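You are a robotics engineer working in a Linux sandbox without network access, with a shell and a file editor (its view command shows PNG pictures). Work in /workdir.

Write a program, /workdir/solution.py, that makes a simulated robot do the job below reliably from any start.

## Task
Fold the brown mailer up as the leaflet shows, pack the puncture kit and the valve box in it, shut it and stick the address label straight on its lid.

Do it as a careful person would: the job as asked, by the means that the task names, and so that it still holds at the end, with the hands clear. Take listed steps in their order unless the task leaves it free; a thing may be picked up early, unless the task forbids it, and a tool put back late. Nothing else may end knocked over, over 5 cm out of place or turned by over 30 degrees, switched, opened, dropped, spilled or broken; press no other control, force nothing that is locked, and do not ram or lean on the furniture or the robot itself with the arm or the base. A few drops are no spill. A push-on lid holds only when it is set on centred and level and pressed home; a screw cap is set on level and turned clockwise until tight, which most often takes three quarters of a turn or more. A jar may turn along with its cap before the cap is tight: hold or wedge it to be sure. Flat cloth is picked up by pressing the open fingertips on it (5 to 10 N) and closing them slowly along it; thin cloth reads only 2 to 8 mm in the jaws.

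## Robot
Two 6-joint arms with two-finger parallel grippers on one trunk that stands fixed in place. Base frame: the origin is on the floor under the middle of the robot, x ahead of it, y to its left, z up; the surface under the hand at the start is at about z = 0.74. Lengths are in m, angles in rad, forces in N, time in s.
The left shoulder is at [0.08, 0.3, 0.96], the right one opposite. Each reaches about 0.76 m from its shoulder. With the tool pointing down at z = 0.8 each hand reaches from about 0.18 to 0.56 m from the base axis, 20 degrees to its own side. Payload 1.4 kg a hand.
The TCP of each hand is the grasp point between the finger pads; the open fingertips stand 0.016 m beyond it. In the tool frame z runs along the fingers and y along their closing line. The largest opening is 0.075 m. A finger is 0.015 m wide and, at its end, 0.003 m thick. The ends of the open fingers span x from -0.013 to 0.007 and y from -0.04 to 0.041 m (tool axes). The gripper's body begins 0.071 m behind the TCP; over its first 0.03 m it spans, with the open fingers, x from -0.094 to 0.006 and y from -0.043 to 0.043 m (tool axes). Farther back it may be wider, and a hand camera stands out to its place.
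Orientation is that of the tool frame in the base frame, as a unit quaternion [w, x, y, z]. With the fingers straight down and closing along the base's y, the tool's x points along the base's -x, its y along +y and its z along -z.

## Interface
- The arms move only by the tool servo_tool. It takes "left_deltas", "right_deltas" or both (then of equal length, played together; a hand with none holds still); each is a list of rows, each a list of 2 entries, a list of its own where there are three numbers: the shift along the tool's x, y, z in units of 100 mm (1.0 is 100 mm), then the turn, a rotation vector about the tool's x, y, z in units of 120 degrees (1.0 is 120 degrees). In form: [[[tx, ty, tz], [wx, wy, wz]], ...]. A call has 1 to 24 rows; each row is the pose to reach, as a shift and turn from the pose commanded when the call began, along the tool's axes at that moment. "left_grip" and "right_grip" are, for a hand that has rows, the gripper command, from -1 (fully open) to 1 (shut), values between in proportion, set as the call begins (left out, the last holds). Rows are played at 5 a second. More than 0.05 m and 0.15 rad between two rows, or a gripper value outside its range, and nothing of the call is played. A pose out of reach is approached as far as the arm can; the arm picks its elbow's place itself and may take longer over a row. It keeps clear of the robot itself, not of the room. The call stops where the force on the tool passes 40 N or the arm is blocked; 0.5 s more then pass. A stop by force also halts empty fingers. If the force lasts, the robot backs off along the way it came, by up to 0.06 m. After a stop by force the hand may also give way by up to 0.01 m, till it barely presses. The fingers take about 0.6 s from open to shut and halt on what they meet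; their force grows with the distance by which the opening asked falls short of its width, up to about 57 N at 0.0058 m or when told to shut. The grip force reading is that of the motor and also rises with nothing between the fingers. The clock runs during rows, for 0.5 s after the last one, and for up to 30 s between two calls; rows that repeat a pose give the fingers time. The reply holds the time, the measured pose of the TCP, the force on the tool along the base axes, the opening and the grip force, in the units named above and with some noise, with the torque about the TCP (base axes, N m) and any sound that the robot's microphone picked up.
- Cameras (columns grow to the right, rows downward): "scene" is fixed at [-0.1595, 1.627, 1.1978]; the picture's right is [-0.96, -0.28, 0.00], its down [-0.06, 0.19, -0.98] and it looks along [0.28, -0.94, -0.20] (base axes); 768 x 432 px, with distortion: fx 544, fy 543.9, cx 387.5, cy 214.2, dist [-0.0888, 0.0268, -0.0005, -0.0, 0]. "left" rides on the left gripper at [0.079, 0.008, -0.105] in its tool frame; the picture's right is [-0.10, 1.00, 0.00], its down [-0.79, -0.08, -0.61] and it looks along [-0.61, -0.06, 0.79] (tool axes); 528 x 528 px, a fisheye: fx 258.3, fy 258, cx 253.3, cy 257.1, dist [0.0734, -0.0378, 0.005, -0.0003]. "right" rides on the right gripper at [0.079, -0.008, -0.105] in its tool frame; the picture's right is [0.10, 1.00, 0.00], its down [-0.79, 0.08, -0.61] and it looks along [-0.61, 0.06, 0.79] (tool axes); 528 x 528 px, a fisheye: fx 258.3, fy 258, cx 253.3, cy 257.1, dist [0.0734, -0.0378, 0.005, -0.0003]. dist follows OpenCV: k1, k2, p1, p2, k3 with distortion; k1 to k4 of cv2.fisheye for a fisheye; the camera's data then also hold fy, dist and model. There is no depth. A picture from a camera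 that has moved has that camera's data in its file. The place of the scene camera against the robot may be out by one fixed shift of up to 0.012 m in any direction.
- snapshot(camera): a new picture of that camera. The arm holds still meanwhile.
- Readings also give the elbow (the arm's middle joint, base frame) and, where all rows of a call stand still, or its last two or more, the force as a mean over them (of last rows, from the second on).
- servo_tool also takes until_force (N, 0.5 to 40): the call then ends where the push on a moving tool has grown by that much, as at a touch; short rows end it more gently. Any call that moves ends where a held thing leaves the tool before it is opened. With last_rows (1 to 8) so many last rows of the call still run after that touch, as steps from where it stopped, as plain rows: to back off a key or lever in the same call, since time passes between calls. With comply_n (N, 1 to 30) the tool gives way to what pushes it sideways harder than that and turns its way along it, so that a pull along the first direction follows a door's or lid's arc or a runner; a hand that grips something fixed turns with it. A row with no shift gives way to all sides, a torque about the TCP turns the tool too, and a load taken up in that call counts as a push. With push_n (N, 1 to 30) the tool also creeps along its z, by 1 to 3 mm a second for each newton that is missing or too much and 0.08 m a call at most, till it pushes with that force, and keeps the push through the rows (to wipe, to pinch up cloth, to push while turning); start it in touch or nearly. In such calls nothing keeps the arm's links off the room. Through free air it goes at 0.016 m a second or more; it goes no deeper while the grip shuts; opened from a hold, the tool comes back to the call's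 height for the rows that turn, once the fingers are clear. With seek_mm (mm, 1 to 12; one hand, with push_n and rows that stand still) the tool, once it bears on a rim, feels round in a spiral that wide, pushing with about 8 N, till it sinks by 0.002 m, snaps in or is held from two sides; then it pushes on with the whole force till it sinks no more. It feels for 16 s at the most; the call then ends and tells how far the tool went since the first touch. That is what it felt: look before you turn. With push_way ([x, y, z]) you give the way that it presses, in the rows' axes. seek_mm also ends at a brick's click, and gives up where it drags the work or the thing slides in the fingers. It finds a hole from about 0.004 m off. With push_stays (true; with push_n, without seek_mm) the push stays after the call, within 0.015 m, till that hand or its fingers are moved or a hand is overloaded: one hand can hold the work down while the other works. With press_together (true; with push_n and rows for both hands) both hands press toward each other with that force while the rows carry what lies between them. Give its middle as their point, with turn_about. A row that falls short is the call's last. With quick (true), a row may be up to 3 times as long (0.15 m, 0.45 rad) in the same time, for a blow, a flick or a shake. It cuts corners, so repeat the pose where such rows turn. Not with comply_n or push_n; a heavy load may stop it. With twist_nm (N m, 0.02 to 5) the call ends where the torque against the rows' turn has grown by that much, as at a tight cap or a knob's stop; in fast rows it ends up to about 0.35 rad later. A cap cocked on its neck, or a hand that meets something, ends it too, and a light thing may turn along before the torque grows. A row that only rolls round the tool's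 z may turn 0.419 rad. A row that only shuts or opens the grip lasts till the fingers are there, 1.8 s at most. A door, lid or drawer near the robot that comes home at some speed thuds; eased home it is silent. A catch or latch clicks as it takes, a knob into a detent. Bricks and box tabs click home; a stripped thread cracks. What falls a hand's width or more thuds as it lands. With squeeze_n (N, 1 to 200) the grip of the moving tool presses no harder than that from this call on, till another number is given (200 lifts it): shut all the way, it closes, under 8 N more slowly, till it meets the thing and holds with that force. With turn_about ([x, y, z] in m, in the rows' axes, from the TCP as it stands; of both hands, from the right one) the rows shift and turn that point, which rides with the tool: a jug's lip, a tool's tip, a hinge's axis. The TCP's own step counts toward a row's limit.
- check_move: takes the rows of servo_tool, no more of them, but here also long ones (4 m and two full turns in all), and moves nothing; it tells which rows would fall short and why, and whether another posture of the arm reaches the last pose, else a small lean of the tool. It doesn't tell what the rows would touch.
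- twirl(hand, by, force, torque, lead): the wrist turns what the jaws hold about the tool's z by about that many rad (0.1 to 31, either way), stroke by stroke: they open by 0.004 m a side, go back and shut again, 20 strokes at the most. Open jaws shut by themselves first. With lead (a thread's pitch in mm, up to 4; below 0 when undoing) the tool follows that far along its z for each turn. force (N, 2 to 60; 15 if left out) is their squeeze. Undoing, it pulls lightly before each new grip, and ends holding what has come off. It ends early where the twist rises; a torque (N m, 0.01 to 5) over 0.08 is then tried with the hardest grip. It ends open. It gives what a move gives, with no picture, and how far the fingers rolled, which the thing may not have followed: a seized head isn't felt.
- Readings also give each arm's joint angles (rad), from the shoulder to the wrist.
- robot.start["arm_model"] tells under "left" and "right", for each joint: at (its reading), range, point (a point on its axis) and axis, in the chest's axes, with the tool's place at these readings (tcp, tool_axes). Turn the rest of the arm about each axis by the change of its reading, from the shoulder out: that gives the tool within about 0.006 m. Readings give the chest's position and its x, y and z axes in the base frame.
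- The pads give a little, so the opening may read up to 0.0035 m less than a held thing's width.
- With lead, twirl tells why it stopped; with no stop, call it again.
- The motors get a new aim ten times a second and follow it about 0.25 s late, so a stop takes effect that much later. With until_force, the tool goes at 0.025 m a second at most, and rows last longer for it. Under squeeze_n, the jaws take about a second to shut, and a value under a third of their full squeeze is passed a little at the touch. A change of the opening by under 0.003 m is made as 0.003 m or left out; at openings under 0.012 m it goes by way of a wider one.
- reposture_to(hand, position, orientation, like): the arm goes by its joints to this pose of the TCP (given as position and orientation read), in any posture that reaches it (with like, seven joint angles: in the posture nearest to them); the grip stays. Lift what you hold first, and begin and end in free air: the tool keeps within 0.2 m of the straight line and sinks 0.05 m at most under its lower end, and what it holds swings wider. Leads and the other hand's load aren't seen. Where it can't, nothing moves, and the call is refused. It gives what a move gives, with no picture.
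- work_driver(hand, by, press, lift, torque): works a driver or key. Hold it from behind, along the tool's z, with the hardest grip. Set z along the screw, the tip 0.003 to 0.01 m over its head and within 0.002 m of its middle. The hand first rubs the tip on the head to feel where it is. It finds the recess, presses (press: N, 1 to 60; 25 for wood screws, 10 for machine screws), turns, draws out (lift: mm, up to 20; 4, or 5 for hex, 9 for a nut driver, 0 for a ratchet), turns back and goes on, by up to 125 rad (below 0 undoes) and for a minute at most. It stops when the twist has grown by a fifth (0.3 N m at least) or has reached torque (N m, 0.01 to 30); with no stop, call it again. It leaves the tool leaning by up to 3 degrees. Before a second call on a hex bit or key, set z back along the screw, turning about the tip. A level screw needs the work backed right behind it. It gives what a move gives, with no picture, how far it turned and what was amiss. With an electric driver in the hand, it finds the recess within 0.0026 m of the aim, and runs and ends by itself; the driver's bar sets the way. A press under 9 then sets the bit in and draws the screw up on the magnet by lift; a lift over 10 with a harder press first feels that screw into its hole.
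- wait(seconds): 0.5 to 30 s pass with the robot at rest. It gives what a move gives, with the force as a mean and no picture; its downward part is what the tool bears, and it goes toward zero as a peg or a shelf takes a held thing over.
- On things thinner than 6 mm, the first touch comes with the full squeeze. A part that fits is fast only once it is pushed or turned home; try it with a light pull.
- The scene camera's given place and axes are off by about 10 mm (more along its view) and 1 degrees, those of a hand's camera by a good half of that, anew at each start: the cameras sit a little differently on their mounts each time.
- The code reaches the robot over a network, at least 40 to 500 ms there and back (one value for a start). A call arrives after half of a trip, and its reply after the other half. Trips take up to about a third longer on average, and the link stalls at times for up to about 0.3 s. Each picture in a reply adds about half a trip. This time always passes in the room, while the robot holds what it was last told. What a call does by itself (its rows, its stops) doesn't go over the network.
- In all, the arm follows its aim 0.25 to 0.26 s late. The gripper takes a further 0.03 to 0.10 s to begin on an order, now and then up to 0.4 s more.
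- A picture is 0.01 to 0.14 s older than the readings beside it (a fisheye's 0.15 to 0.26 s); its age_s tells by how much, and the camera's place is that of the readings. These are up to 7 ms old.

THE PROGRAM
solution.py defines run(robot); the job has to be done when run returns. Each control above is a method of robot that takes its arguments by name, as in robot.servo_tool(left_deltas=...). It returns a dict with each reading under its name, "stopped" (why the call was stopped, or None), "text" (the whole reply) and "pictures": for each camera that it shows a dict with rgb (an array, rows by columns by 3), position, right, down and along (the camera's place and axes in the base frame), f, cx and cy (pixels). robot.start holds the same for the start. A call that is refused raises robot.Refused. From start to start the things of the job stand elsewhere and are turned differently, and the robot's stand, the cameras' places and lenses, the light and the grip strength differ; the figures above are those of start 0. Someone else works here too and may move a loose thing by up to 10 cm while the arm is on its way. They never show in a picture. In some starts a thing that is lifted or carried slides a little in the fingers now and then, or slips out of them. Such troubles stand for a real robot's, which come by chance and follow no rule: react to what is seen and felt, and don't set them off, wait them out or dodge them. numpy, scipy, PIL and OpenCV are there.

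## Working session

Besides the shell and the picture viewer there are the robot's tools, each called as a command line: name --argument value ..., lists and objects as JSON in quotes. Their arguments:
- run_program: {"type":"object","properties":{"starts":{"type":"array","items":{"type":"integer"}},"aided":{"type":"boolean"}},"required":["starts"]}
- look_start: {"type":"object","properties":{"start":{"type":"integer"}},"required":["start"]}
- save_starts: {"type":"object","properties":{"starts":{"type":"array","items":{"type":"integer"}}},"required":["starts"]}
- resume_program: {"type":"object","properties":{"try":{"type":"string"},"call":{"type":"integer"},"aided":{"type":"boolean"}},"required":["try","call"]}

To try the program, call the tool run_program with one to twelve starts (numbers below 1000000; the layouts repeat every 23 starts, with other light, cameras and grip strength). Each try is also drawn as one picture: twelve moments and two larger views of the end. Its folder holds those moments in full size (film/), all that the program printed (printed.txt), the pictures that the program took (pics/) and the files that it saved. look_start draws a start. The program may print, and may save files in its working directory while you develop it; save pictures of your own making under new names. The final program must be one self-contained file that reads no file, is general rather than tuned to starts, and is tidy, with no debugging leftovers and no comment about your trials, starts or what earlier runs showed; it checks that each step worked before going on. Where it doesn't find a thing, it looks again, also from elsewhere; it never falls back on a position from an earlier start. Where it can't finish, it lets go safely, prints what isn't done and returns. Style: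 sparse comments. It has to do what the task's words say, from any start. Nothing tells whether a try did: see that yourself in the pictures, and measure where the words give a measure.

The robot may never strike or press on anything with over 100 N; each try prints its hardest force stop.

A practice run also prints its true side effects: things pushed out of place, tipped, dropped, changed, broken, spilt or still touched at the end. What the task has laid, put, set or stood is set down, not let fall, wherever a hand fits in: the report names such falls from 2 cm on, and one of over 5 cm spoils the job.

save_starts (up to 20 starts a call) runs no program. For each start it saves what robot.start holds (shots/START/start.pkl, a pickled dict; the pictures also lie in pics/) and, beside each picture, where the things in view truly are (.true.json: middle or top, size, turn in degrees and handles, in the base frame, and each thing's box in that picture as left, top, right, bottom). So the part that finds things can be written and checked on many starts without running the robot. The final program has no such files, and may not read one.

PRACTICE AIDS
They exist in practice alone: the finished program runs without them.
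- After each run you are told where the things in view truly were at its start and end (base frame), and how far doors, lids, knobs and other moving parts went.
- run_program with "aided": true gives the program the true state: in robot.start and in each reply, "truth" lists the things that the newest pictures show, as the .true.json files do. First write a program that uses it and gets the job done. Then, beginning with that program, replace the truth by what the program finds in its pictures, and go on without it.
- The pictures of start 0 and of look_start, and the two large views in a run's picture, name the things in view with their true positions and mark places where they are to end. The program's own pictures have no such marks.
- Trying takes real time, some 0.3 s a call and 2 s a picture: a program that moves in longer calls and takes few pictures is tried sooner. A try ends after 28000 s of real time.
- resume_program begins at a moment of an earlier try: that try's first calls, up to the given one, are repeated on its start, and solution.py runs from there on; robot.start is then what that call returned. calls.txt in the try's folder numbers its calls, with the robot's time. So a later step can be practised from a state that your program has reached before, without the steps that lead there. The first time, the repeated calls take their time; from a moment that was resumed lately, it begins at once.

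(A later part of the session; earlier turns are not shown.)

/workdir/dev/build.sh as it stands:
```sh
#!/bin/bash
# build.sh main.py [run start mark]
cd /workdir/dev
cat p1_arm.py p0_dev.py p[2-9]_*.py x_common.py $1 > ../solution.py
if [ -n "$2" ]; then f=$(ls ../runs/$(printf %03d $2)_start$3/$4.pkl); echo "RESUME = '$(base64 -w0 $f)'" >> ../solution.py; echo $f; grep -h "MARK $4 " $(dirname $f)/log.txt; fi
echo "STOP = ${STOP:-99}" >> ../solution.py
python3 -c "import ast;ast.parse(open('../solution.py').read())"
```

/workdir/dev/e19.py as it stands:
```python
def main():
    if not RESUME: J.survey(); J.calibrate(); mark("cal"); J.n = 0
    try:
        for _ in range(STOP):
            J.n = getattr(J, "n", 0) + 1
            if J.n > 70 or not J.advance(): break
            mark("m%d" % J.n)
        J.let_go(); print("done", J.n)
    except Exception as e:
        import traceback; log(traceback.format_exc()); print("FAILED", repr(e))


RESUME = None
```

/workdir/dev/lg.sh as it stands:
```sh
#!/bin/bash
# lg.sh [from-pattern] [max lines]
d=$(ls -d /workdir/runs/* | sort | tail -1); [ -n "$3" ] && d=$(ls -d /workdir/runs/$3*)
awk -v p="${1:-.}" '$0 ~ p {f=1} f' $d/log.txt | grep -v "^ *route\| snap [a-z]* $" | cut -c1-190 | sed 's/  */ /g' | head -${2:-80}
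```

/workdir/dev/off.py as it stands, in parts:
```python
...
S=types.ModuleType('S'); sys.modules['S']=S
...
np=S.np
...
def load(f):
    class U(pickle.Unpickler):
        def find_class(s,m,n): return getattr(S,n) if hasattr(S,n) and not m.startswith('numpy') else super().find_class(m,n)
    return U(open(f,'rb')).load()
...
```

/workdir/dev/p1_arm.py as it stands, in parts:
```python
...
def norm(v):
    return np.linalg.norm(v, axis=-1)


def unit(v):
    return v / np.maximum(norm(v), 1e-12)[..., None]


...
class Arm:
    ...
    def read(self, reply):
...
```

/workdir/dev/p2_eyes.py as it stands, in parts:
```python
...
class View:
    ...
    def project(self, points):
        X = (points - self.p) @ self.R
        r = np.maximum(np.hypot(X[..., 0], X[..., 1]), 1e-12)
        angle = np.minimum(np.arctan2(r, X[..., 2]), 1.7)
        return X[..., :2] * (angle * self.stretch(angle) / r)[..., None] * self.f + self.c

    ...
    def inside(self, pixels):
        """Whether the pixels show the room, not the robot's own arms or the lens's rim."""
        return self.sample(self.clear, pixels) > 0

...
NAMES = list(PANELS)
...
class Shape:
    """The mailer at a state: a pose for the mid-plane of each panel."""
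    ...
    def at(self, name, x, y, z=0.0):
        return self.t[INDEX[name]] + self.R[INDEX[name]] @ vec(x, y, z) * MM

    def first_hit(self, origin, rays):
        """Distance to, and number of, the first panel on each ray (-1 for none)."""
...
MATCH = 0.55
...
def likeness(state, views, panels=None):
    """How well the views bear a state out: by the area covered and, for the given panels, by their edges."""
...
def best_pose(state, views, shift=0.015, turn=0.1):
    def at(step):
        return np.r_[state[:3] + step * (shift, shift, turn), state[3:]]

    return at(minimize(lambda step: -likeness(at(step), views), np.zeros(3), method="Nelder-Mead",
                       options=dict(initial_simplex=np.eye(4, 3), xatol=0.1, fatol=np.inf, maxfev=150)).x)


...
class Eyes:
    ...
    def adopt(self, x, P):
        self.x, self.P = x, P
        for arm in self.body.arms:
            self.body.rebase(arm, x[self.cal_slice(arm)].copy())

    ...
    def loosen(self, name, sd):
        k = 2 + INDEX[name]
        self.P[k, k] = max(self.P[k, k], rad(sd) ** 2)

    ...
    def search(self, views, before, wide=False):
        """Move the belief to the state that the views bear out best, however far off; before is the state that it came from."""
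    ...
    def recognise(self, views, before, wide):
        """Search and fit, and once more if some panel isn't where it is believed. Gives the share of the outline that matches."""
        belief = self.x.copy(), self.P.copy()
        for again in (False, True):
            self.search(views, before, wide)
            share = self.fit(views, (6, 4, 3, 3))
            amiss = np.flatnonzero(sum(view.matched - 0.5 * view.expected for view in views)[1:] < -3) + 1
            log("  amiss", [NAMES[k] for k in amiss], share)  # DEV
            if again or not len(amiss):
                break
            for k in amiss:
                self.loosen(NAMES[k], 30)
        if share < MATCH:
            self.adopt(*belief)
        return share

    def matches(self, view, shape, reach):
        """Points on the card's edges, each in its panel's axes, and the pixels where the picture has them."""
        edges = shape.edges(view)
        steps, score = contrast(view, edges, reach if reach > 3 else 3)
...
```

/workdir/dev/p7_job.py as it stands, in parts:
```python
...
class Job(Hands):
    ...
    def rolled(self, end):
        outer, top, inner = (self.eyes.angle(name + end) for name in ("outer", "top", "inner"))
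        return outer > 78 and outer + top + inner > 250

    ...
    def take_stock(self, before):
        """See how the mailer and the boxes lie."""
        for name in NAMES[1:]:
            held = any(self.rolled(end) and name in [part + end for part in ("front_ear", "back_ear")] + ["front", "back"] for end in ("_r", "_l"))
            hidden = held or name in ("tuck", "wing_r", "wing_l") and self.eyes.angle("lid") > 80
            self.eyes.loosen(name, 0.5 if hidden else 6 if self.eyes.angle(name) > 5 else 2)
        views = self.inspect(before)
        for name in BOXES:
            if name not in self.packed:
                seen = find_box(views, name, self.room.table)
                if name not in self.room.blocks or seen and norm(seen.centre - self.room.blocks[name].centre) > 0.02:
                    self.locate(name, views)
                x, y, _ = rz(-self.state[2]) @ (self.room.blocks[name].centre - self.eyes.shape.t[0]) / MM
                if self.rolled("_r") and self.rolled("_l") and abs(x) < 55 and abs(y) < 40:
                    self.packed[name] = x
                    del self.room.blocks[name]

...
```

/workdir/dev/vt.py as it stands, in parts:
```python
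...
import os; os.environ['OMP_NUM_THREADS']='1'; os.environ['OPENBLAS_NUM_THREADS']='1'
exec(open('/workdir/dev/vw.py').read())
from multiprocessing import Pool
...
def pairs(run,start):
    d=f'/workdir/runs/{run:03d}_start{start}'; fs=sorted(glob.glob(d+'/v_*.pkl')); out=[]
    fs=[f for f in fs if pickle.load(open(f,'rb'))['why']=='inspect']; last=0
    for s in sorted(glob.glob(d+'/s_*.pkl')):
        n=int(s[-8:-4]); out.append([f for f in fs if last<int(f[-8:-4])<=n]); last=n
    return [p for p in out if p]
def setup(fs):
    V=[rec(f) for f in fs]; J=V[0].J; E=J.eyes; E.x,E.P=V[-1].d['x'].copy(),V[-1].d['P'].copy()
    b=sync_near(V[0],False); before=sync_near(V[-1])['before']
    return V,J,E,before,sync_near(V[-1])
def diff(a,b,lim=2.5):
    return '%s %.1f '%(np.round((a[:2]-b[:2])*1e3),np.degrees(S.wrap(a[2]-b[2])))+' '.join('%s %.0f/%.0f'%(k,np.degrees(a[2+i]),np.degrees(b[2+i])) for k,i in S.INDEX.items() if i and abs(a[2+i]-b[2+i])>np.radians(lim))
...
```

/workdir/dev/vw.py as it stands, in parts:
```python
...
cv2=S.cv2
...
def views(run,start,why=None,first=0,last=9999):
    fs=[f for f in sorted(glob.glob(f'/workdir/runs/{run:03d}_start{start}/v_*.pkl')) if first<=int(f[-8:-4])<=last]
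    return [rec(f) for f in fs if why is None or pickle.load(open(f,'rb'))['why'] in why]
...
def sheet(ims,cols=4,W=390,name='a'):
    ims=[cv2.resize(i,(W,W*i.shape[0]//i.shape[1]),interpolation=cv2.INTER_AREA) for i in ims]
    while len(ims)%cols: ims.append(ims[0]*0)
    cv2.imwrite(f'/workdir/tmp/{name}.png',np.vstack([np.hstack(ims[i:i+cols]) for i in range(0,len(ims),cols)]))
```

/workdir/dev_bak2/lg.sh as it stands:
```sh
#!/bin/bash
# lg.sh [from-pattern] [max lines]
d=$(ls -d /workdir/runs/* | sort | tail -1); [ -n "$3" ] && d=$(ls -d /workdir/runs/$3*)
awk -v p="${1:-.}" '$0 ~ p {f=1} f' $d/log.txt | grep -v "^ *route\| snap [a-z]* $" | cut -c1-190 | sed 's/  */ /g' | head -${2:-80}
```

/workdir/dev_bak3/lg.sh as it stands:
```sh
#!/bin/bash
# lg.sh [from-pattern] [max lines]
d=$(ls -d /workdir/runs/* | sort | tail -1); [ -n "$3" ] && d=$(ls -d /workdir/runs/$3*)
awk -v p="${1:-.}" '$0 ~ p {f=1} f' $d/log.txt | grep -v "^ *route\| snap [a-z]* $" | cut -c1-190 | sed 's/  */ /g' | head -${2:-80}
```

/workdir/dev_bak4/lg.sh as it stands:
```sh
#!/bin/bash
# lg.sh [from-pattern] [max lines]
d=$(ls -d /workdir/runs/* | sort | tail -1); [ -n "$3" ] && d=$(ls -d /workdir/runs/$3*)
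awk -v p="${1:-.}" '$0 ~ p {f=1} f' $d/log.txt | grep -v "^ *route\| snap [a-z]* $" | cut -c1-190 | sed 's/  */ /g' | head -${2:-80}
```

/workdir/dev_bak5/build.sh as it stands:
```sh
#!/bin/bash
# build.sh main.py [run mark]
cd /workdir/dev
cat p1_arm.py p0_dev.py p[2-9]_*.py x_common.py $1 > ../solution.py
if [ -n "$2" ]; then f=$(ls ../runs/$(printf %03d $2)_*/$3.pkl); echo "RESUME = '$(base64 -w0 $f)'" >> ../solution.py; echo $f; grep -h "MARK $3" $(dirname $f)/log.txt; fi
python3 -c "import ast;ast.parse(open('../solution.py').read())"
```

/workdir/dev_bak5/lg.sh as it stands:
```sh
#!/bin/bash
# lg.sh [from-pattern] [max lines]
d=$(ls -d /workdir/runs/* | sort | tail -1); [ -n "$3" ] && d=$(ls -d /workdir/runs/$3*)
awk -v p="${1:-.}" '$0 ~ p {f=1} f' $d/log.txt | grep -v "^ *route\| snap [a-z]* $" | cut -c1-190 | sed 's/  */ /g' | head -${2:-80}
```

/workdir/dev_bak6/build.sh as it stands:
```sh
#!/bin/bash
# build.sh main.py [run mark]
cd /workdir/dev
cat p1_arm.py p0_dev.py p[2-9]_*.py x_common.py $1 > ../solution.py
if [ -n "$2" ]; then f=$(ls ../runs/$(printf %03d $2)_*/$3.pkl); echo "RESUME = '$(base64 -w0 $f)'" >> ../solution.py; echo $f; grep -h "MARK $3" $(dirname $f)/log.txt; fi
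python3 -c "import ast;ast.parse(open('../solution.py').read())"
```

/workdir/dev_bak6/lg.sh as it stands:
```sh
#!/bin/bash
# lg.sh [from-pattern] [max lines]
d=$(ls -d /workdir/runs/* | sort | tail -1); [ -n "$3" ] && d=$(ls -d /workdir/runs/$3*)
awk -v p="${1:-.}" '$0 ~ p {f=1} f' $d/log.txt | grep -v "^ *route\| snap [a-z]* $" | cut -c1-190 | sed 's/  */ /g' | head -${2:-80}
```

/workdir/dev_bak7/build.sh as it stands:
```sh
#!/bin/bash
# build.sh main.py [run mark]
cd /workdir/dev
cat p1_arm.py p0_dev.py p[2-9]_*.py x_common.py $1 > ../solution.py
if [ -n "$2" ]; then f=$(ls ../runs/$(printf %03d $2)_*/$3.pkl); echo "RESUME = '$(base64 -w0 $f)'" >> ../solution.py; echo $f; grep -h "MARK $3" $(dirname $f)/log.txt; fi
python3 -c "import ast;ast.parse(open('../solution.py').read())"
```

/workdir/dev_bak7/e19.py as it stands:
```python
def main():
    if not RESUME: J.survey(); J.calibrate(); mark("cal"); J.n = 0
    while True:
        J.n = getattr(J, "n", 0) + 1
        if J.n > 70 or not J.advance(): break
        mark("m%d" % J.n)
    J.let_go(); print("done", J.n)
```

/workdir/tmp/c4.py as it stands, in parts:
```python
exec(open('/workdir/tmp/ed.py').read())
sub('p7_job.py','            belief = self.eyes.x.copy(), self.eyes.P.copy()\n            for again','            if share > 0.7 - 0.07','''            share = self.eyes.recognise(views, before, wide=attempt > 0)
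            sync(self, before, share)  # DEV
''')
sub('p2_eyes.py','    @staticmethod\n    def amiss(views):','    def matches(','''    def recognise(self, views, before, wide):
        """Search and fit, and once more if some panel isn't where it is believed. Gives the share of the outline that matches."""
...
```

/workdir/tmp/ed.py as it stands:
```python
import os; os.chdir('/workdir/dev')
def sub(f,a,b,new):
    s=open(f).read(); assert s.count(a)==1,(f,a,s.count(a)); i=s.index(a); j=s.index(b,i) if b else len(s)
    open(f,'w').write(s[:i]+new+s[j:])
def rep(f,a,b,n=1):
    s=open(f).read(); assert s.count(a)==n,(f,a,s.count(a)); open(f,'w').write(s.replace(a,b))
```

```bash
cd /workdir/dev && cat > /workdir/tmp/t3.py <<'EOF'
__name__='x'
exec(open('/workdir/dev/vt.py').read())
fs=pairs(65,5)[-3]
V,J,E,before,s=setup(fs); true=s['sync'].copy(); true[:3]=E.x[:3]
ALL=np.ones(17,bool)
def L(st): return '%.0f %.0f'%(S.likeness(st,V),S.likeness(st,V,ALL))
print('true',L(true)); tp=S.best_pose(true,V); print('true+pose',L(tp),diff(tp,true))
bo=S.best_of; bp=S.best_pose
def bo2(states,views,e):
    r=bo(states,views,e); mv=np.flatnonzero(np.ptp(states,axis=0)>0); print('  ',[list(S.INDEX)[k-2] for k in mv],np.degrees(r[mv]).round(),L(r)); return r
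def bp2(*a):
    r=bp(*a); print('  pose',diff(r,tp,999),L(r)); return r
S.best_of=bo2; S.best_pose=bp2
E.search(V,before)
EOF
python3 /workdir/tmp/t3.py
```

```text
true 67518 71463
true+pose 68903 74866 [3. 1.] 1.0 
  pose [29. 44.] -19.1  49600 45623
  pose [  5. -12.] -1.8  48129 44802
  pose [30. 46.] -18.2  49589 45634
   ['front', 'back', 'lid', 'tuck', 'front_ear_r', 'back_ear_r', 'outer_r', 'top_r', 'inner_r', 'wing_r', 'front_ear_l', 'back_ear_l', 'outer_l', 'top_l', 'inner_l', 'wing_l', 'rock'] [76. 91. -2. -1. 88. 88. 15. 11. 16.  1. 91. 87.  1. -3.  3. -2.  0.] 53487 49572
   ['front'] [34.] 57353 54119
   ['outer_r'] [15.] 57353 54119
   ['top_r'] [56.] 57716 54052
   ['inner_r'] [19.] 57675 54170
   ['front_ear_l'] [91.] 57675 54170
   ['back_ear_l'] [87.] 57675 54170
  pose [30. 33.] -17.5  58714 54896
   ['front'] [36.] 58706 54911
   ['outer_r'] [-5.] 58238 55003
   ['top_r'] [58.] 58338 55131
   ['inner_r'] [19.] 58338 55131
   ['front_ear_l'] [89.] 58362 55153
   ['back_ear_l'] [87.] 58362 55153
  pose [31. 36.] -16.4  58495 55027
   ['front', 'back', 'lid', 'tuck', 'front_ear_r', 'back_ear_r', 'outer_r', 'top_r', 'inner_r', 'wing_r', 'front_ear_l', 'back_ear_l', 'outer_l', 'top_l', 'inner_l', 'wing_l', 'rock'] [83. 91. -2. -1. 89. 88. 53. 52. 54.  1. 91. 87.  1. -4.  3. -2.  0.] 50117 51385
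   ['front'] [83.] 50117 51385
   ['outer_r'] [53.] 50117 51385
   ['top_r'] [49.] 50133 51457
   ['inner_r'] [54.] 50133 51457
   ['front_ear_l'] [91.] 50133 51457
   ['back_ear_l'] [83.] 50173 51540
  pose [5. 1.] -3.7  51656 50720
   ['front'] [71.] 53016 53301
   ['outer_r'] [51.] 53234 53516
   ['top_r'] [49.] 53234 53516
   ['inner_r'] [56.] 53241 53545
   ['front_ear_l'] [99.] 53249 53603
   ['back_ear_l'] [83.] 53249 53603
  pose [7. 1.] -2.9  53693 53609
```

```bash
cd /workdir/dev && cat > /workdir/tmp/c5.py <<'EOF'
exec(open('/workdir/tmp/ed.py').read())
rep('p2_eyes.py','''            if again or not len(amiss):
                break
            for k in amiss:
                self.loosen(NAMES[k], 30)
        if share < MATCH:
            self.adopt(*belief)
        return share
''','''            if share < MATCH:
                self.adopt(*map(np.copy, belief))
            if again or not len(amiss):
                return share
            for k in amiss:
                self.loosen(NAMES[k], 30)
''')
rep('p7_job.py','''            held = any(self.rolled(end) and name in [part + end for part in ("front_ear", "back_ear")] + ["front", "back"] for end in ("_r", "_l"))
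''','''            held = any((Seat, "top" + end) in self.done and name in ("front_ear" + end, "back_ear" + end, "front", "back") for end in ("_r", "_l"))
''')
EOF
python3 /workdir/tmp/c5.py && ./build.sh e19.py && cat > /workdir/tmp/t3.py <<'EOF'
__name__='x'
exec(open('/workdir/dev/vt.py').read())
for fs in [pairs(65,5)[-3]]+[p for p in pairs(62,5) if 450<int(p[0][-8:-4])<480][:1]+[p for p in pairs(63,5)][:1]:
  for lo in (0,1):
    V,J,E,before,s=setup(fs); true=s['sync'].copy(); true[:3]=E.x[:3]
    if lo:
        for n in ('back','front','back_ear_r','front_ear_r'): E.loosen(n,6)
    t=time.time(); print(V[0].n,E.recognise(V,before,False),diff(J.state,true),time.time()-t)
EOF
python3 /workdir/tmp/t3.py
```

```text
  amiss ['front', 'back', 'tuck', 'front_ear_r', 'back_ear_r', 'outer_r', 'top_r', 'inner_r', 'wing_r', 'front_ear_l', 'inner_l', 'wing_l'] 0.13402061855670103
  amiss [] 0.925207756232687
460 0.925207756232687 [1. 3.] 1.3 back_ear_r 95/87 top_r 43/31 inner_r 61/74 top_l -4/0 inner_l 3/-0 16.44208836555481
  amiss ['wing_r'] 0.7671232876712328
  amiss [] 0.9362880886426593
460 0.9362880886426593 [1. 3.] 1.3 back_ear_r 100/87 top_r 41/31 inner_r 64/74 top_l -4/0 inner_l 3/-0 7.617974042892456
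  amiss [] 0.8326086956521739
458 0.8326086956521739 [1. 3.] 0.6 back 87/83 lid -4/0 top_r 90/43 inner_r 59/66 inner_l 3/-0 wing_l -3/0 2.635490655899048
  amiss ['inner_r'] 0.8486842105263158
  amiss [] 0.8839285714285714
458 0.8839285714285714 [-1.  4.] 0.3 back_ear_r 63/87 top_r 86/43 inner_r 10/66 inner_l 3/-0 4.938188314437866
  amiss [] 0.9254498714652957
470 0.9254498714652957 [-0.  2.] -0.1 back 87/83 lid -4/0 tuck -3/0 top_r 54/41 inner_r 53/67 wing_r -2/1 inner_l 3/-0 wing_l -4/0 4.729461669921875
  amiss ['lid'] 0.9152119700748129
  amiss ['lid'] 0.912718204488778
470 0.912718204488778 [-1.  2.] -0.2 front_ear_r 98/87 back_ear_r 95/88 top_r 52/41 inner_r 56/67 inner_l 3/-0 7.450607776641846
```

```bash
cd /workdir/dev && ./build.sh e19.py 65 5 m14
```

```text
../runs/065_start5/m14.pkl
MARK m14 349
```

resume_program --try "065_start5" --call 349 --aided true

```text
start 5: the program ran to its end; ended at 1821 s after 385 calls; force stops 0; side effects: none; picture: runs/066_start5/film.png
truly, at the start (base frame, m): brown mailer middle [0.301, 0.09, 0.741], turned -167.0 degrees; puncture kit middle [0.268, 0.28, 0.748], turned 99.0 degrees; brown mailer inside top [0.302, 0.086, 0.743], turned -167.0 degrees; valve box middle [0.468, 0.365, 0.748], turned 43.0 degrees; address label middle [0.409, -0.286, 0.815], turned -63.0 degrees; brown mailer right back ear middle [0.217, -0.02, 0.741], turned to 0.0 degrees (shut 90.0, open 0.0); brown mailer front wall middle [0.281, 0.177, 0.741], turned to 0.0 degrees (shut 90.0, open 0.0); brown mailer back wall middle [0.321, 0.003, 0.741], turned to -0.0 degrees (shut 90.0, open 0.0); brown mailer left front ear middle [0.386, 0.2, 0.741], turned to -0.0 degrees (shut 90.0, open 0.0); brown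 mailer right lid wing middle [0.252, -0.104, 0.741], turned to 0.0 degrees (shut 90.0, open 0.0); brown mailer lid middle [0.341, -0.082, 0.741], turned to -0.0 degrees (shut 90.0, open 0.0); brown mailer right outer wall middle [0.193, 0.065, 0.741], turned to 0.0 degrees (shut 90.0, open 0.0); brown mailer left outer wall middle [0.409, 0.116, 0.741], turned to 0.0 degrees (shut 90.0, open 0.0); brown mailer right wall top middle [0.163, 0.058, 0.741], turned to -0.0 degrees (shut 90.0, open 0.0); brown mailer left wall top middle [0.439, 0.123, 0.741], turned to 0.0 degrees (shut 90.0, open 0.0); brown mailer right inner wall middle [0.133, 0.051, 0.741], turned to -0.0 degrees (shut 90.0, open 0.0)
truly, at the end (base frame, m): brown mailer middle [0.441, 0.146, 0.741], turned -88.0 degrees; puncture kit middle [0.387, 0.496, 0.748], turned -152.0 degrees; brown mailer inside top [0.445, 0.146, 0.743], turned -88.0 degrees; valve box middle [0.48, 0.443, 0.748], turned 16.0 degrees; address label middle [0.409, -0.286, 0.815], turned -63.0 degrees; brown mailer right lid wing middle [0.515, 0.057, 0.858], turned to 0.0 degrees (shut 90.0, open 0.0); brown mailer right inner wall middle [0.445, 0.058, 0.796], turned to 63.5 degrees (shut 90.0, open 0.0); brown mailer tuck flap middle [0.518, 0.149, 0.94], turned to 0.0 degrees (shut 90.0, open 0.0); brown mailer right wall top middle [0.446, 0.03, 0.788], turned to 53.9 degrees (shut 90.0, open 0.0); brown mailer lid middle [0.511, 0.149, 0.856], turned to -0.0 degrees (shut 90.0, open 0.0); brown mailer right front ear middle [0.406, 0.064, 0.771], turned to 88.2 degrees (shut 90.0, open 0.0); brown mailer right outer wall middle [0.445, 0.046, 0.763], turned to 52.0 degrees (shut 90.0, open 0.0); brown mailer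 front wall middle [0.376, 0.144, 0.768], turned to 82.4 degrees (shut 90.0, open 0.0); brown mailer right back ear middle [0.481, 0.067, 0.77], turned to 88.5 degrees (shut 90.0, open 0.0); brown mailer back wall middle [0.505, 0.148, 0.769], turned to 85.7 degrees (shut 90.0, open 0.0); brown mailer left inner wall middle [0.438, 0.236, 0.797], turned to 62.4 degrees (shut 90.0, open 0.0)
truly, parts that move: brown mailer right back ear turns from 90 (shut) to 0 (open) degrees: 0 at the start, -58.3 to 153.2 on the way, 88.5 at the end; brown mailer front wall turns from 90 (shut) to 0 (open) degrees: 0 at the start, 0 to 91.1 on the way, 82.4 at the end; brown mailer back wall turns from 90 (shut) to 0 (open) degrees: -0 at the start, -0 to 156 on the way, 85.7 at the end; brown mailer left front ear turns from 90 (shut) to 0 (open) degrees: -0 at the start, -1.3 to 155.6 on the way, 88.4 at the end; brown mailer right lid wing turns from 90 (shut) to 0 (open) degrees: 0 at the start, 0 to 0.6 on the way, 0 at the end; brown mailer lid turns from 90 (shut) to 0 (open) degrees: -0 at the start, -0 to 11.6 on the way, -0 at the end; brown mailer right outer wall turns from 90 (shut) to 0 (open) degrees: 0 at the start, 0 to 90.5 on the way, 52 at the end; brown mailer left outer wall turns from 90 (shut) to 0 (open) degrees: 0 at the start, 0 to 90.5 on the way, 51.2 at the end
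FAILED GiveUp("the step 'roll inner_r' doesn't come off")
```

```bash
cd /workdir/dev && grep "PLAN\|SEEN\|SNAG\|!!\|MARK" ../runs/066_start5/log.txt | cut -c1-230;  ./lg.sh "PLAN Roll" 42 066_start5 | tail -28 | cut -c1-165
```

```text
PLAN Ear back_ear_r 23.0 right 180/40/15 120/40/30 150/40/0 150/40/0 seat [ 4. -4.  5.] (-30, 20, 30)
  SEEN 0.96 [345.1 116.1 -90.6] {'back': 81, 'back_ear_r': 89} off [-0.9  3.1] 0.4 {} clicks 0
MARK m15 382
PLAN Pinch back_ear_r 15.7 left [(110, 82), 1, -45] seat 
  SEEN 0.95 [345.  117.  -90.6] {'back': 93} off [-1.  3.] 0.4 {} clicks 0
MARK m16 401
PLAN aside valve box 33 (np.float64(25.47457022033417), (0, 30, -12))
  SEEN 0.97 [344.5 116.8 -90.6] {} off [-1.5  2.8] 0.4 {} clicks 0
MARK m17 427
PLAN Carry 18.7 [344.5 116.8 -90.6] [420. 160. -90.] 13 13
  SEEN 0.93 [417.5 161.5 -90.9] {} off [-3.5  4.5] 0.1 {'top_r': (-3, 0)} clicks 0
MARK m18 442
PLAN Roll inner_r 21.2 right [1, -15, 30] seat [(-25, -88), 1, -45]
  SEEN 0.93 [421.9 159.8 -91.9] {'front': 88, 'front_ear_r': 83, 'back_ear_r': 95, 'outer_r': 89, 'top_r': 89, 'inner_r': 91, 'front_ear_l': 93} off [-1.1  4.8] 0.1 {'top_r': (89, 70), 'inner_r': (91, 108)} clicks 0
MARK m19 484
PLAN Seat top_r 25.3 left (0, 8, 10) seat 
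  SEEN 0.97 [422.  159.3 -91.7] {'top_r': 96, 'back_ear_l': 90} off [-1.   4.3] 0.3 {'top_r': (96, 70), 'inner_r': (91, 108), 'back_ear_l': (90, 87)} clicks 0
MARK m20 495
PLAN Roll inner_l 20.6 left [-1, 5, 30] seat [(25, -88), -1, 30]
  SEEN 0.97 [421.1 154.7 -89.4] {'front': 91, 'outer_r': 49, 'top_r': 91, 'inner_r': 96, 'front_ear_l': 95, 'back_ear_l': 95, 'outer_l': 90, 'top_l': 85, 'inner_l': 93} off [-3.9  4.7] 0.6 {'front_ear_r': (83, 89), 'top_r': (91, 5
MARK m21 540
PLAN Roll inner_r 21.2 right [1, -15, 30] seat [(0, -88), 1, -45]
  SEEN 0.86 [416.5 150.3 -90.2] {'front': 88, 'outer_r': 89, 'top_r': 100, 'inner_r': 87, 'front_ear_l': 104, 'back_ear_l': 100, 'outer_l': 49, 'top_l': 63} off [-2.5  3.3] -0.2 {'front_ear_r': (85, 90), 'top_r': (100, 70), 'inner
MARK m22 577
PLAN Seat top_r 25.2 left (0, 8, 10) seat 
  SEEN 0.96 [415.6 150.1 -90.1] {'top_r': 85, 'inner_r': 92, 'front_ear_l': 99, 'outer_l': 52, 'top_l': 43, 'inner_l': 72} off [-4.4  3.1] -0.1 {'front_ear_r': (85, 90), 'top_r': (85, 70), 'inner_r': (92, 108), 'top_l': (43, 54), 
MARK m23 592
PLAN Roll inner_l 22.1 left [-1, 5, 30] seat [(25, -88), -1, 30]
  SEEN 0.86 [430.5 155.7 -84.5] {'front': 80, 'outer_r': 52, 'top_r': 56, 'inner_r': 58, 'back_ear_l': 101, 'top_l': 46, 'inner_l': 70} off [-1.5  3.7] 0.5 {'inner_r': (58, 63), 'front_ear_l': (101, 88), 'back_ear_l': (101, 87), '
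MARK m24 627
PLAN Roll inner_r 21.2 right [1, -15, 30] seat [(0, -88), 1, -45]
  SEEN 0.98 [434.6 154.9 -85.9] {'front': 82, 'front_ear_r': 107, 'back_ear_r': 98, 'top_r': 51, 'inner_r': 66, 'front_ear_l': 94, 'back_ear_l': 93, 'top_l': 48, 'inner_l': 66} off [-2.4  3.9] 0.1 {'front_ear_r': (107, 88), 'back_
MARK m25 665
PLAN Roll inner_r 20.5 right [1, -15, 30] seat [(0, -88), 1, -45]
  SEEN 0.95 [436.3 152.5 -86.7] {'front_ear_r': 94, 'back_ear_r': 92, 'top_r': 54, 'inner_r': 63, 'front_ear_l': 97, 'back_ear_l': 90, 'top_l': 52, 'inner_l': 61} off [-1.7  4.5] 0.3 {'front_ear_r': (94, 89), 'back_ear_r': (92, 88
MARK m26 699
PLAN Roll inner_r 18.5 right [1, -15, 30] seat [(0, -88), 1, -45]
  SEEN 0.91 [439.9 151.1 -87.8] {'back_ear_r': 95, 'top_r': 58, 'inner_r': 59, 'top_l': 57, 'inner_l': 57} off [-1.1  5.1] 0.2 {'front_ear_r': (93, 88), 'back_ear_r': (95, 88), 'top_r': (58, 54), 'inner_r': (59, 64), 'inner_l': (5
MARK m27 734
PLAN Roll inner_r 19.9 right [1, -15, 30] seat [(0, -88), 1, -45]
456 l [-24. -60.6 29.9] e [1. 1.2 1.7] F [-2. -0. 14.] g 2.7/22 mailer=(423, 157, 742, -92, 0) inner_r=2 front=89 top_r=2 outer_r=5 back=89
457 r [193.2 -8.5 11.7] e [-0.5 1.3 0.8] F [-0. -0. 1.] g 0.0/39 inner_r=3 top_r=4 outer_r=8
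458 r [182.9 -8.2 40.8] e [ 1.4 1.6 -0.7] F [ 2. -0. -2.] g 0.0/39 inner_r=9 top_r=10 outer_r=18
459 r [159.5 -6.9 71.4] e [-2.6 2.9 3.3] F [ 1. -1. -3.] g 9.9/0 inner_r=8 top_r=9 outer_r=42
460 r [144. -8.1 82.7] e [-1. 1.7 1.2] F [ 1. 1. -3.] g 29.9/0 inner_r=7 top_r=8 outer_r=59
461 r [120.9 -8.5 89.1] e [-2.4 1.3 2.9] F [ 3. -2. 0.] g 49.7/0 outer_r=76
462 r [ 91.7 -11.2 81.8] e [-2.2 -1.4 0.3] F [ 4. -1. 2.] g 65.5/0 inner_r=11 top_r=13 outer_r=90 back_ear_r=90
463 r [ 73.5 -10.1 71.6] e [-2.8 -0.3 0.2] F [1. 0. 2.] g 68.8/0 top_r=37 inner_r=14
464 r [65. -9.8 59.1] e [-3.4 -0. -3.4] F [ 2. -1. 3.] g 65.7/1 top_r=65 inner_r=13
465 r [ 67.5 -10.2 42. ] e [ 3.8 -0.4 -4.3] F [ 2. -2. 4.] g 57.8/0 mailer=(423, 157, 741, -92, 0) top_r=90 inner_r=23 outer_r=85 back_ear_r=89
466 r [ 74.2 -10.1 22.1] e [ 6.9 -0.3 -6.2] F [ 2. -2. 2.] g 47.0/0 mailer=(423, 157, 742, -92, 0) front_ear_r=90 outer_r=89 inner_r=50 top_r=98 back_ear_r=90
467 r [76.2 -8.8 18.8] e [ 5.3 1. -3. ] F [ 2. -1. 3.] g 35.1/1 mailer=(423, 156, 742, -92, 0) inner_r=61
468 r [74.3 -9.6 17.9] e [-0.3 0.2 -0.6] F [ 2. -2. 1.] g 26.3/1 mailer=(423, 155, 742, -92, 0)
469 r [ 73.9 -11. 16.5] e [-1.1 -1.2 2.5] F [ 2. -0. 2.] g 26.3/1 inner_r=60
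470 r [ 75. -10.5 16.7] e [ 0. -0.7 2.7] F [ 2. -2. 5.] g 22.7/14 mailer=(423, 155, 741, -92, 0) inner_r=71 outer_r=90 top_r=90
471 r [75.8 -9.9 17.3] e [-1.2 -0.1 0.3] F [-4. 1. -0.] g 21.4/13 inner_r=77 top_r=86
472 r [ 80.6 -10.4 17.5] e [ 3.6 -0.6 0.5] F [ 0. -0. 0.] g 8.6/28 mailer=(423, 156, 742, -92, 0) inner_r=110 top_r=70
473 r [ 81. -10. 17.5] e [ 2. -0.2 0.5] F [-2. 1. 1.] g 8.6/28 
474 r [80.4 -9.3 17.8] e [1.4 0.5 0.8] F [-1. 0. 0.] g 27.7/0 inner_r=109
475 r [80. -8.2 71.6] e [ 1. 1.6 -5.4] F [-1. 0. -1.] g 27.7/0 mailer=(423, 155, 742, -92, 0)
476 r [ 503.4 -134.2 228.5] e [-1. 1.6 -1.5] F [-1. 2. 1.] g 27.7/0 inner_r=108
477 l [-24.3 -62.2 28. ] e [ 0.7 -0.3 -0.2] F [-1. -1. 1.] g 2.7/22 mailer=(423, 155, 741, -92, 0)
478 l [-24.9 -62.7 27.4] e [ 0.1 -0.8 -0.9] F [0. 1. 0.] g 39.8/0 
479 l [-25.3 -60.8 73.6] e [-0.3 1.7 0.4] F [-0. -1. -2.] g 39.8/0 
480 l [ 80.8 -38.8 161.9] e [ 1. 0.5 -0.1] F [-0. 0. 0.] g 39.8/0 
482 r [218.9 -25.4 186.8] e [ 0.4 0.6 -1.8] F [0. 1. 2.] g 27.7/0 
 amiss [] 0.9344729344729344
 SEEN 0.93 [421.9 159.8 -91.9] {'front': 88, 'front_ear_r': 83, 'back_ear_r': 95, 'outer_r': 89, 'top_r': 89, 'inner_r': 91, 'front_ear_l': 93} off [-1.1 4.8] 0.1 {'
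```

```bash
cd /workdir/dev && ./lg.sh "PLAN Seat" 66 066_start5 | cut -c1-165 | grep -v " box \|amiss"; grep -n "Seat\|heard" -A3 ../runs/052_start13/log.txt | grep -B8 -A3 heard | head -0; grep -h -B3 "heard" ../runs/0[345]*/log.txt | cut -c1-150 | sed 's/  */ /g' | head -40
```

```text
PLAN Seat top_r 25.3 left (0, 8, 10) seat 
485 r [ 502.8 -133.6 227.5] e [-1.7 1.9 -2.5] F [-1. -1. -1.] g 27.7/0 
486 l [78.9 -7.3 70.3] e [-0.1 0.7 0.3] F [1. 0. 2.] g 0.0/39 
 fit 0.95 [73] off [-1.5 5. ] 0.2 {'front_ear_r': (83, 90), 'top_r': (89, 70), 'inner_r': (91, 108)}
488 l [79.6 -6.6 70.2] e [0.6 1.4 0.2] F [0. 0. 0.] g 0.0/39 
489 l [80. -4.5 63.2] e [1. 3.5 5.2] F [ 1. -1. 24.] g 0.0/39 inner_r=107
490 l [78.9 -6.4 76.6] e [-0.1 1.6 -1.4] F [ 0. 0. -0.] g 0.0/39 inner_r=108 front=88
491 l [ 49.4 -63.2 223.9] e [-0.2 0.2 0.4] F [-0. 0. -1.] g 0.0/39 
493 r [148.5 26. 188.2] e [ 0.3 -0.6 -0.8] F [ 2. -3. -1.] g 27.7/0 
 SEEN 0.97 [422. 159.3 -91.7] {'top_r': 96, 'back_ear_l': 90} off [-1. 4.3] 0.3 {'top_r': (96, 70), 'inner_r': (91, 108), 'back_ear_l': (90, 87)} clicks 0
MARK m20 495
PLAN Roll inner_l 20.6 left [-1, 5, 30] seat [(25, -88), -1, 30]
496 l [-110.5 -93.4 231.4] e [65.5 64. 1.4] F [1. 2. 1.] g 0.0/39 w[ -0.4 0.6 -72.5] 
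497 l [-177.7 -159.7 230.8] e [-1.7 -2.3 0.8] F [-1. 1. 0.] g 0.0/40 
498 r [ 22.5 -61.8 69.2] e [-2.5 1.7 1. ] F [ 2. -3. 1.] g 35.6/0 
499 r [ 24.5 -62.8 68.1] e [-0.5 0.8 -0.1] F [-1. 2. -0.] g 35.6/0 
 fit 0.89 [171] off [-1.5 4.3] 0.3 {'top_r': (96, 70), 'inner_r': (92, 108), 'back_ear_l': (90, 87)}
501 r [ 24.3 -62.6 68.1] e [-0.7 1. -0.1] F [-1. 2. 1.] g 35.6/0 
502 r [ 26. -62.5 28. ] e [ 1. -0.3 -0.3] F [ 1. -1. 1.] g 35.6/0 
503 r [ 25.6 -62.7 25.9] e [ 0.6 -0.5 -2.3] F [ 0. -1. 2.] g 2.5/22 mailer=(423, 155, 742, -92, 0)
504 r [ 24.6 -62.1 27.3] e [-0.4 -0.2 -1. ] F [ 1. -2. 3.] g 2.5/22 mailer=(423, 155, 741, -92, 0)
505 l [-219.7 -0.8 15.3] e [-1.8 -1. -1. ] F [-0. -0. 1.] g 0.0/40 inner_r=107
 fit 0.97 [161] off [-4.8 4.5] 0.4 {'top_r': (95, 70), 'inner_r': (93, 107), 'top_l': (-3, 0), 'inner_l': (4, 0)}
507 l [-219. -0.7 13.7] e [-1.1 -0.9 -2.7] F [-2. 2. -2.] g 0.0/40 
508 l [-218.2 0.4 16.7] e [-0.3 0.2 0.3] F [-1. 2. -1.] g 0.0/39 
509 l [-211.8 -0.1 7.2] e [ 0. -0.3 1.9] F [-1. 1. 2.] g 0.0/40 
510 r [ 26.8 -64. 58. ] e [ 1.8 -2.4 -4.2] F [-0. 0. -1.] g 2.5/22 mailer=(417, 153, 766, -92, 7) front=83 outer_l=1
511 l [-188.8 0.5 5.5] e [0.1 0.3 0.1] F [-3. 0. -1.] g 0.0/39 
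512 r [ 24. -62.9 30.3] e [-1. -1.3 2. ] F [-1. 1. 18.] g 2.5/22 mailer=(416, 152, 742, -93, 0) inner_l=2 front=90 top_l=3 inner_r=106 outer_l=6
513 l [-192.2 1.7 11.8] e [1.4 1.5 0.9] F [ 1. -2. 1.] g 0.0/39 inner_l=3 top_l=4 outer_l=7
514 l [-182.1 2.2 42. ] e [-0.5 2. 0.6] F [-3. 1. -1.] g 0.0/39 inner_l=9 top_l=10 outer_l=17
515 l [-160. 2.2 71.2] e [2.1 2. 3.2] F [-3. 2. -1.] g 9.9/0 outer_l=38
516 l [-142.4 2. 82.6] e [2.6 1.8 1. ] F [-2. 2. -0.] g 29.9/0 inner_l=7 top_l=8 outer_l=57
517 l [-120.1 0.9 87.5] e [3.2 0.7 1.2] F [-2. 3. -0.] g 49.9/0 outer_l=75 back_ear_l=88
518 l [-91.4 -3.2 81.4] e [ 2.5 -3.3 -0.1] F [-2. 1. -0.] g 65.7/0 inner_l=10 top_l=12 outer_l=90 back_ear_l=90
519 l [-73.6 -2.7 71.2] e [ 2.7 -2.9 -0.2] F [-3. 1. 1.] g 68.8/0 top_l=36 inner_l=14 front=91
520 l [-65.4 -2.6 60.9] e [ 3. -2.8 -1.6] F [-1. 2. 1.] g 65.9/0 top_l=63 inner_l=13
521 l [-64.7 -3.4 42.3] e [-1. -3.6 -4. ] F [0. 0. 2.] g 57.8/0 top_l=97 inner_l=11
522 l [-70.3 -4. 26.1] e [-2.9 -4.1 -2.2] F [ 1. -1. 3.] g 47.0/1 mailer=(416, 152, 741, -93, 0) outer_l=89 inner_l=44 top_l=98
523 l [-72.5 -2.7 19.9] e [-1.6 -2.9 -1.9] F [ 1. -3. 2.] g 35.1/1 mailer=(416, 152, 742, -93, 0) inner_l=58 front_ear_l=90 inner_r=105
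524 l [-71.5 -2.7 18.9] e [ 3.1 -2.9 0.4] F [ 1. -1. 3.] g 26.3/0 mailer=(417, 152, 741, -92, 0) inner_l=62
525 l [-71.6 -0.4 15.4] e [ 3.4 -0.6 1.4] F [ 1. -1. 2.] g 26.3/0 mailer=(417, 152, 742, -92, 0) inner_l=61
526 l [-72.2 -0.2 15.1] e [ 2.8 -0.4 1.1] F [ 0. -1. 5.] g 22.9/15 mailer=(417, 152, 741, -93, 0) inner_l=72 top_l=90
527 l [-72.7 -0.2 16.1] e [ 4.3 -0.4 -0.9] F [-0. 1. -3.] g 19.1/13 w[ 0.1 -1.3 -0.7] mailer=(417, 152, 742, -93, 0) inner_l=86 top_l=81 inner_r=74 outer_r=81 top_r=
528 l [-75.6 -0.4 16.6] e [ 1.4 -0.6 -0.4] F [ 1. -0. -2.] g 8.6/31 outer_l=90 inner_l=110 top_l=70
529 l [-76.9 -0.2 16.5] e [ 2.1 -0.4 -0.5] F [-0. 2. -2.] g 8.6/31 
530 l [-77.5 -1. 16.2] e [ 1.5 -1.2 -0.8] F [ 1. 1. -1.] g 27.7/0 inner_l=109
531 l [-77.3 1.2 77.9] e [1.7 1. 0.9] F [ 0. 1. -2.] g 27.7/0 
532 l [-175. -152.2 230.1] e [1.3 0.9 0.1] F [ 0. -1. -2.] g 27.7/0 
533 r [ 27.4 -65.3 25.3] e [ 2.4 -3.7 -3. ] F [ 2. -2. 1.] g 2.5/22 mailer=(417, 152, 741, -93, 0) inner_l=108
534 r [ 27.3 -65.3 25.4] e [ 2.3 -3.8 -2.9] F [ 1. -1. 1.] g 39.4/0 mailer=(424, 150, 741, -90, 0) inner_r=68 outer_r=75 top_r=52
535 r [ 25.9 -63.4 68.1] e [ 0.9 -1.8 -5.1] F [ 1. 0. -0.] g 39.6/0 mailer=(425, 150, 741, -90, 0) inner_r=64 outer_r=52 top_r=53
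536 r [ 2.8 -97.5 143.1] e [ 0.4 -0.4 -4.7] F [-3. 1. -0.] g 39.6/0 
537 snap right front_ear_r=89
538 l [ -5.2 -6.5 243.8] e [-0.8 -3.2 0.7] F [-1. -2. -2.] g 27.7/0 
 SEEN 0.97 [421.1 154.7 -89.4] {'front': 91, 'outer_r': 49, 'top_r': 91, 'inner_r': 96, 'front_ear_l': 95, 'back_ear_l': 95, 'outer_l': 90, 'top_l': 85, 'inner_l': 9
MARK m21 540
PLAN Roll inner_r 21.2 right [1, -15, 30] seat [(0, -88), 1, -45]
541 r [327.9 -34. 186.1] e [-165.3 122.2 -43.9] F [-2. 3. 1.] g 39.6/0 w[14.9 -3.7 71.8] 
542 r [ 491.8 -158.5 228.2] e [-1.3 -2.3 -1.8] F [0. 2. 1.] g 39.6/0 
293 l [78.2 -9.5 70.3] e [-0.8 -1.5 0.3] F [-2. -1. 0.] g 0.0/41 
294 l [79.8 -8.4 60.9] e [ 0.8 -0.4 2.9] F [ 1. -0. 2.] g 0.0/40 top_r=78 inner_r=101
295 l [81.2 -7.4 61.4] e [2.2 0.6 3.4] F [ 0. -0. 9.] g 0.0/40 top_r=80 inner_r=99 back=88
 !! None ['heard: click, click']
--
 fit 120 off [-8.5 3.5] 1.5 {'back_ear_l': (87, 90), 'outer_l': (87, 90)}
346 l [-77.4 -8. 68.2] e [ 1.6 -0. -1.8] F [1. 1. 1.] g 0.0/44 
347 l [-77.3 -7.4 61.1] e [1.7 0.6 3.1] F [0. 0. 4.] g 0.0/45 top_l=81 inner_l=98 back=89
 !! None ['heard: click, click']
```

```bash
cd /workdir/dev && cat > /workdir/tmp/t4.py <<'EOF'
exec(open('/workdir/dev/vw.py').read())
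for f in sorted(glob.glob('/workdir/runs/066_start5/s_*.pkl'))[4:9]:
    T=pickle.load(open(f,'rb'))['truth']
    print(f[-8:-4],[(k,T[k]['now']) for k in ('outer_r','top_r','inner_r','outer_l','top_l','inner_l','front','back')])
print(T['inner_r']); print(T['top_r']); print(T['brown mailer'])
vs=views(66,5,first=380,last=455)
print([(v.n,v.why) for v in vs])
ims=[]
best=[]
for v in vs:
    st=v.d['x'][:S.STATE]; sh=S.Shape(st)
    for sx in (1,-1):
      for sy in (1,-1):
        p=sh.at('base',77.6*sx,31.5*sy,1.5); d=S.norm(p-v.p); px=v.project(p)
        if sh.first_hit(v.p,S.unit(p-v.p)[None])[0][0]>d-0.004 and v.inside(px[None])[0]: best.append((d,v,sx,sy))
best.sort(key=lambda b:b[0])
for d,v,sx,sy in best[:6]:
    sh=S.Shape(v.d['x'][:S.STATE])
    X,Y=np.meshgrid(np.arange(55,100,0.125),np.arange(5,60,0.125))
    P=sh.t[0]+np.stack([X*sx,Y*sy,X*0+1.5],-1)@sh.R[0].T*1e-3
    px=v.project(P).astype(np.float32); im=cv2.remap(np.uint8(v.rgb.clip(0,255))[...,::-1],px[...,0],px[...,1],cv2.INTER_CUBIC)
    for x in range(60,100,5): cv2.line(im,(int((x-55)*8),0),(int((x-55)*8),10 if x%10 else 20),(0,255,255),1)
    cv2.putText(im,f'{v.n} {sx} {sy} {d*1e3:.0f}',(3,430),0,0.5,(0,255,255),1); ims.append(im)
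sheet(ims,6,260)
EOF
python3 /workdir/tmp/t4.py
```

```text
0484 [('outer_r', 89.8), ('top_r', 69.7), ('inner_r', 108.1), ('outer_l', 0.0), ('top_l', 0.2), ('inner_l', -0.0), ('front', 89.0), ('back', 89.4)]
0495 [('outer_r', 89.7), ('top_r', 70.0), ('inner_r', 107.6), ('outer_l', 0.0), ('top_l', 0.2), ('inner_l', -0.0), ('front', 88.5), ('back', 89.4)]
0540 [('outer_r', 51.7), ('top_r', 52.6), ('inner_r', 63.7), ('outer_l', 89.8), ('top_l', 69.7), ('inner_l', 108.2), ('front', 90.7), ('back', 89.2)]
0577 [('outer_r', 89.8), ('top_r', 69.7), ('inner_r', 108.1), ('outer_l', 51.5), ('top_l', 53.6), ('inner_l', 64.0), ('front', 87.5), ('back', 89.2)]
0592 [('outer_r', 89.7), ('top_r', 70.0), ('inner_r', 107.5), ('outer_l', 51.5), ('top_l', 53.6), ('inner_l', 64.0), ('front', 87.1), ('back', 89.2)]
{'name': 'brown mailer right inner wall', 'centre': [0.419, 0.071, 0.772], 'handles': [[0.419, 0.072, 0.753]], 'moves': 'turns', 'axis': [-1.0, 0.01, 0.0], 'pivot': [0.419, 0.07, 0.799], 'now': 107.5, 'shut_open': [90.0, 0.0]}
{'name': 'brown mailer right wall top', 'centre': [0.419, 0.066, 0.798], 'moves': 'turns', 'axis': [-1.0, 0.01, 0.0], 'pivot': [0.419, 0.063, 0.797], 'now': 70.0, 'shut_open': [90.0, 0.0]}
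{'name': 'brown mailer', 'centre': [0.42, 0.147, 0.741], 'size': [0.166, 0.123, 0.003], 'yaw': -90.0, 'tilt': 0, 'foot_top_z': [0.74, 0.743]}
[(381, 'inspect'), (386, 'look'), (397, 'inspect'), (400, 'inspect'), (406, 'look'), (411, 'do'), (414, 'in_hand'), (415, 'look'), (421, 'do'), (424, 'inspect'), (426, 'inspect'), (430, 'look'), (439, 'inspect'), (441, 'inspect'), (444, 'look'), (451, 'look')]
```

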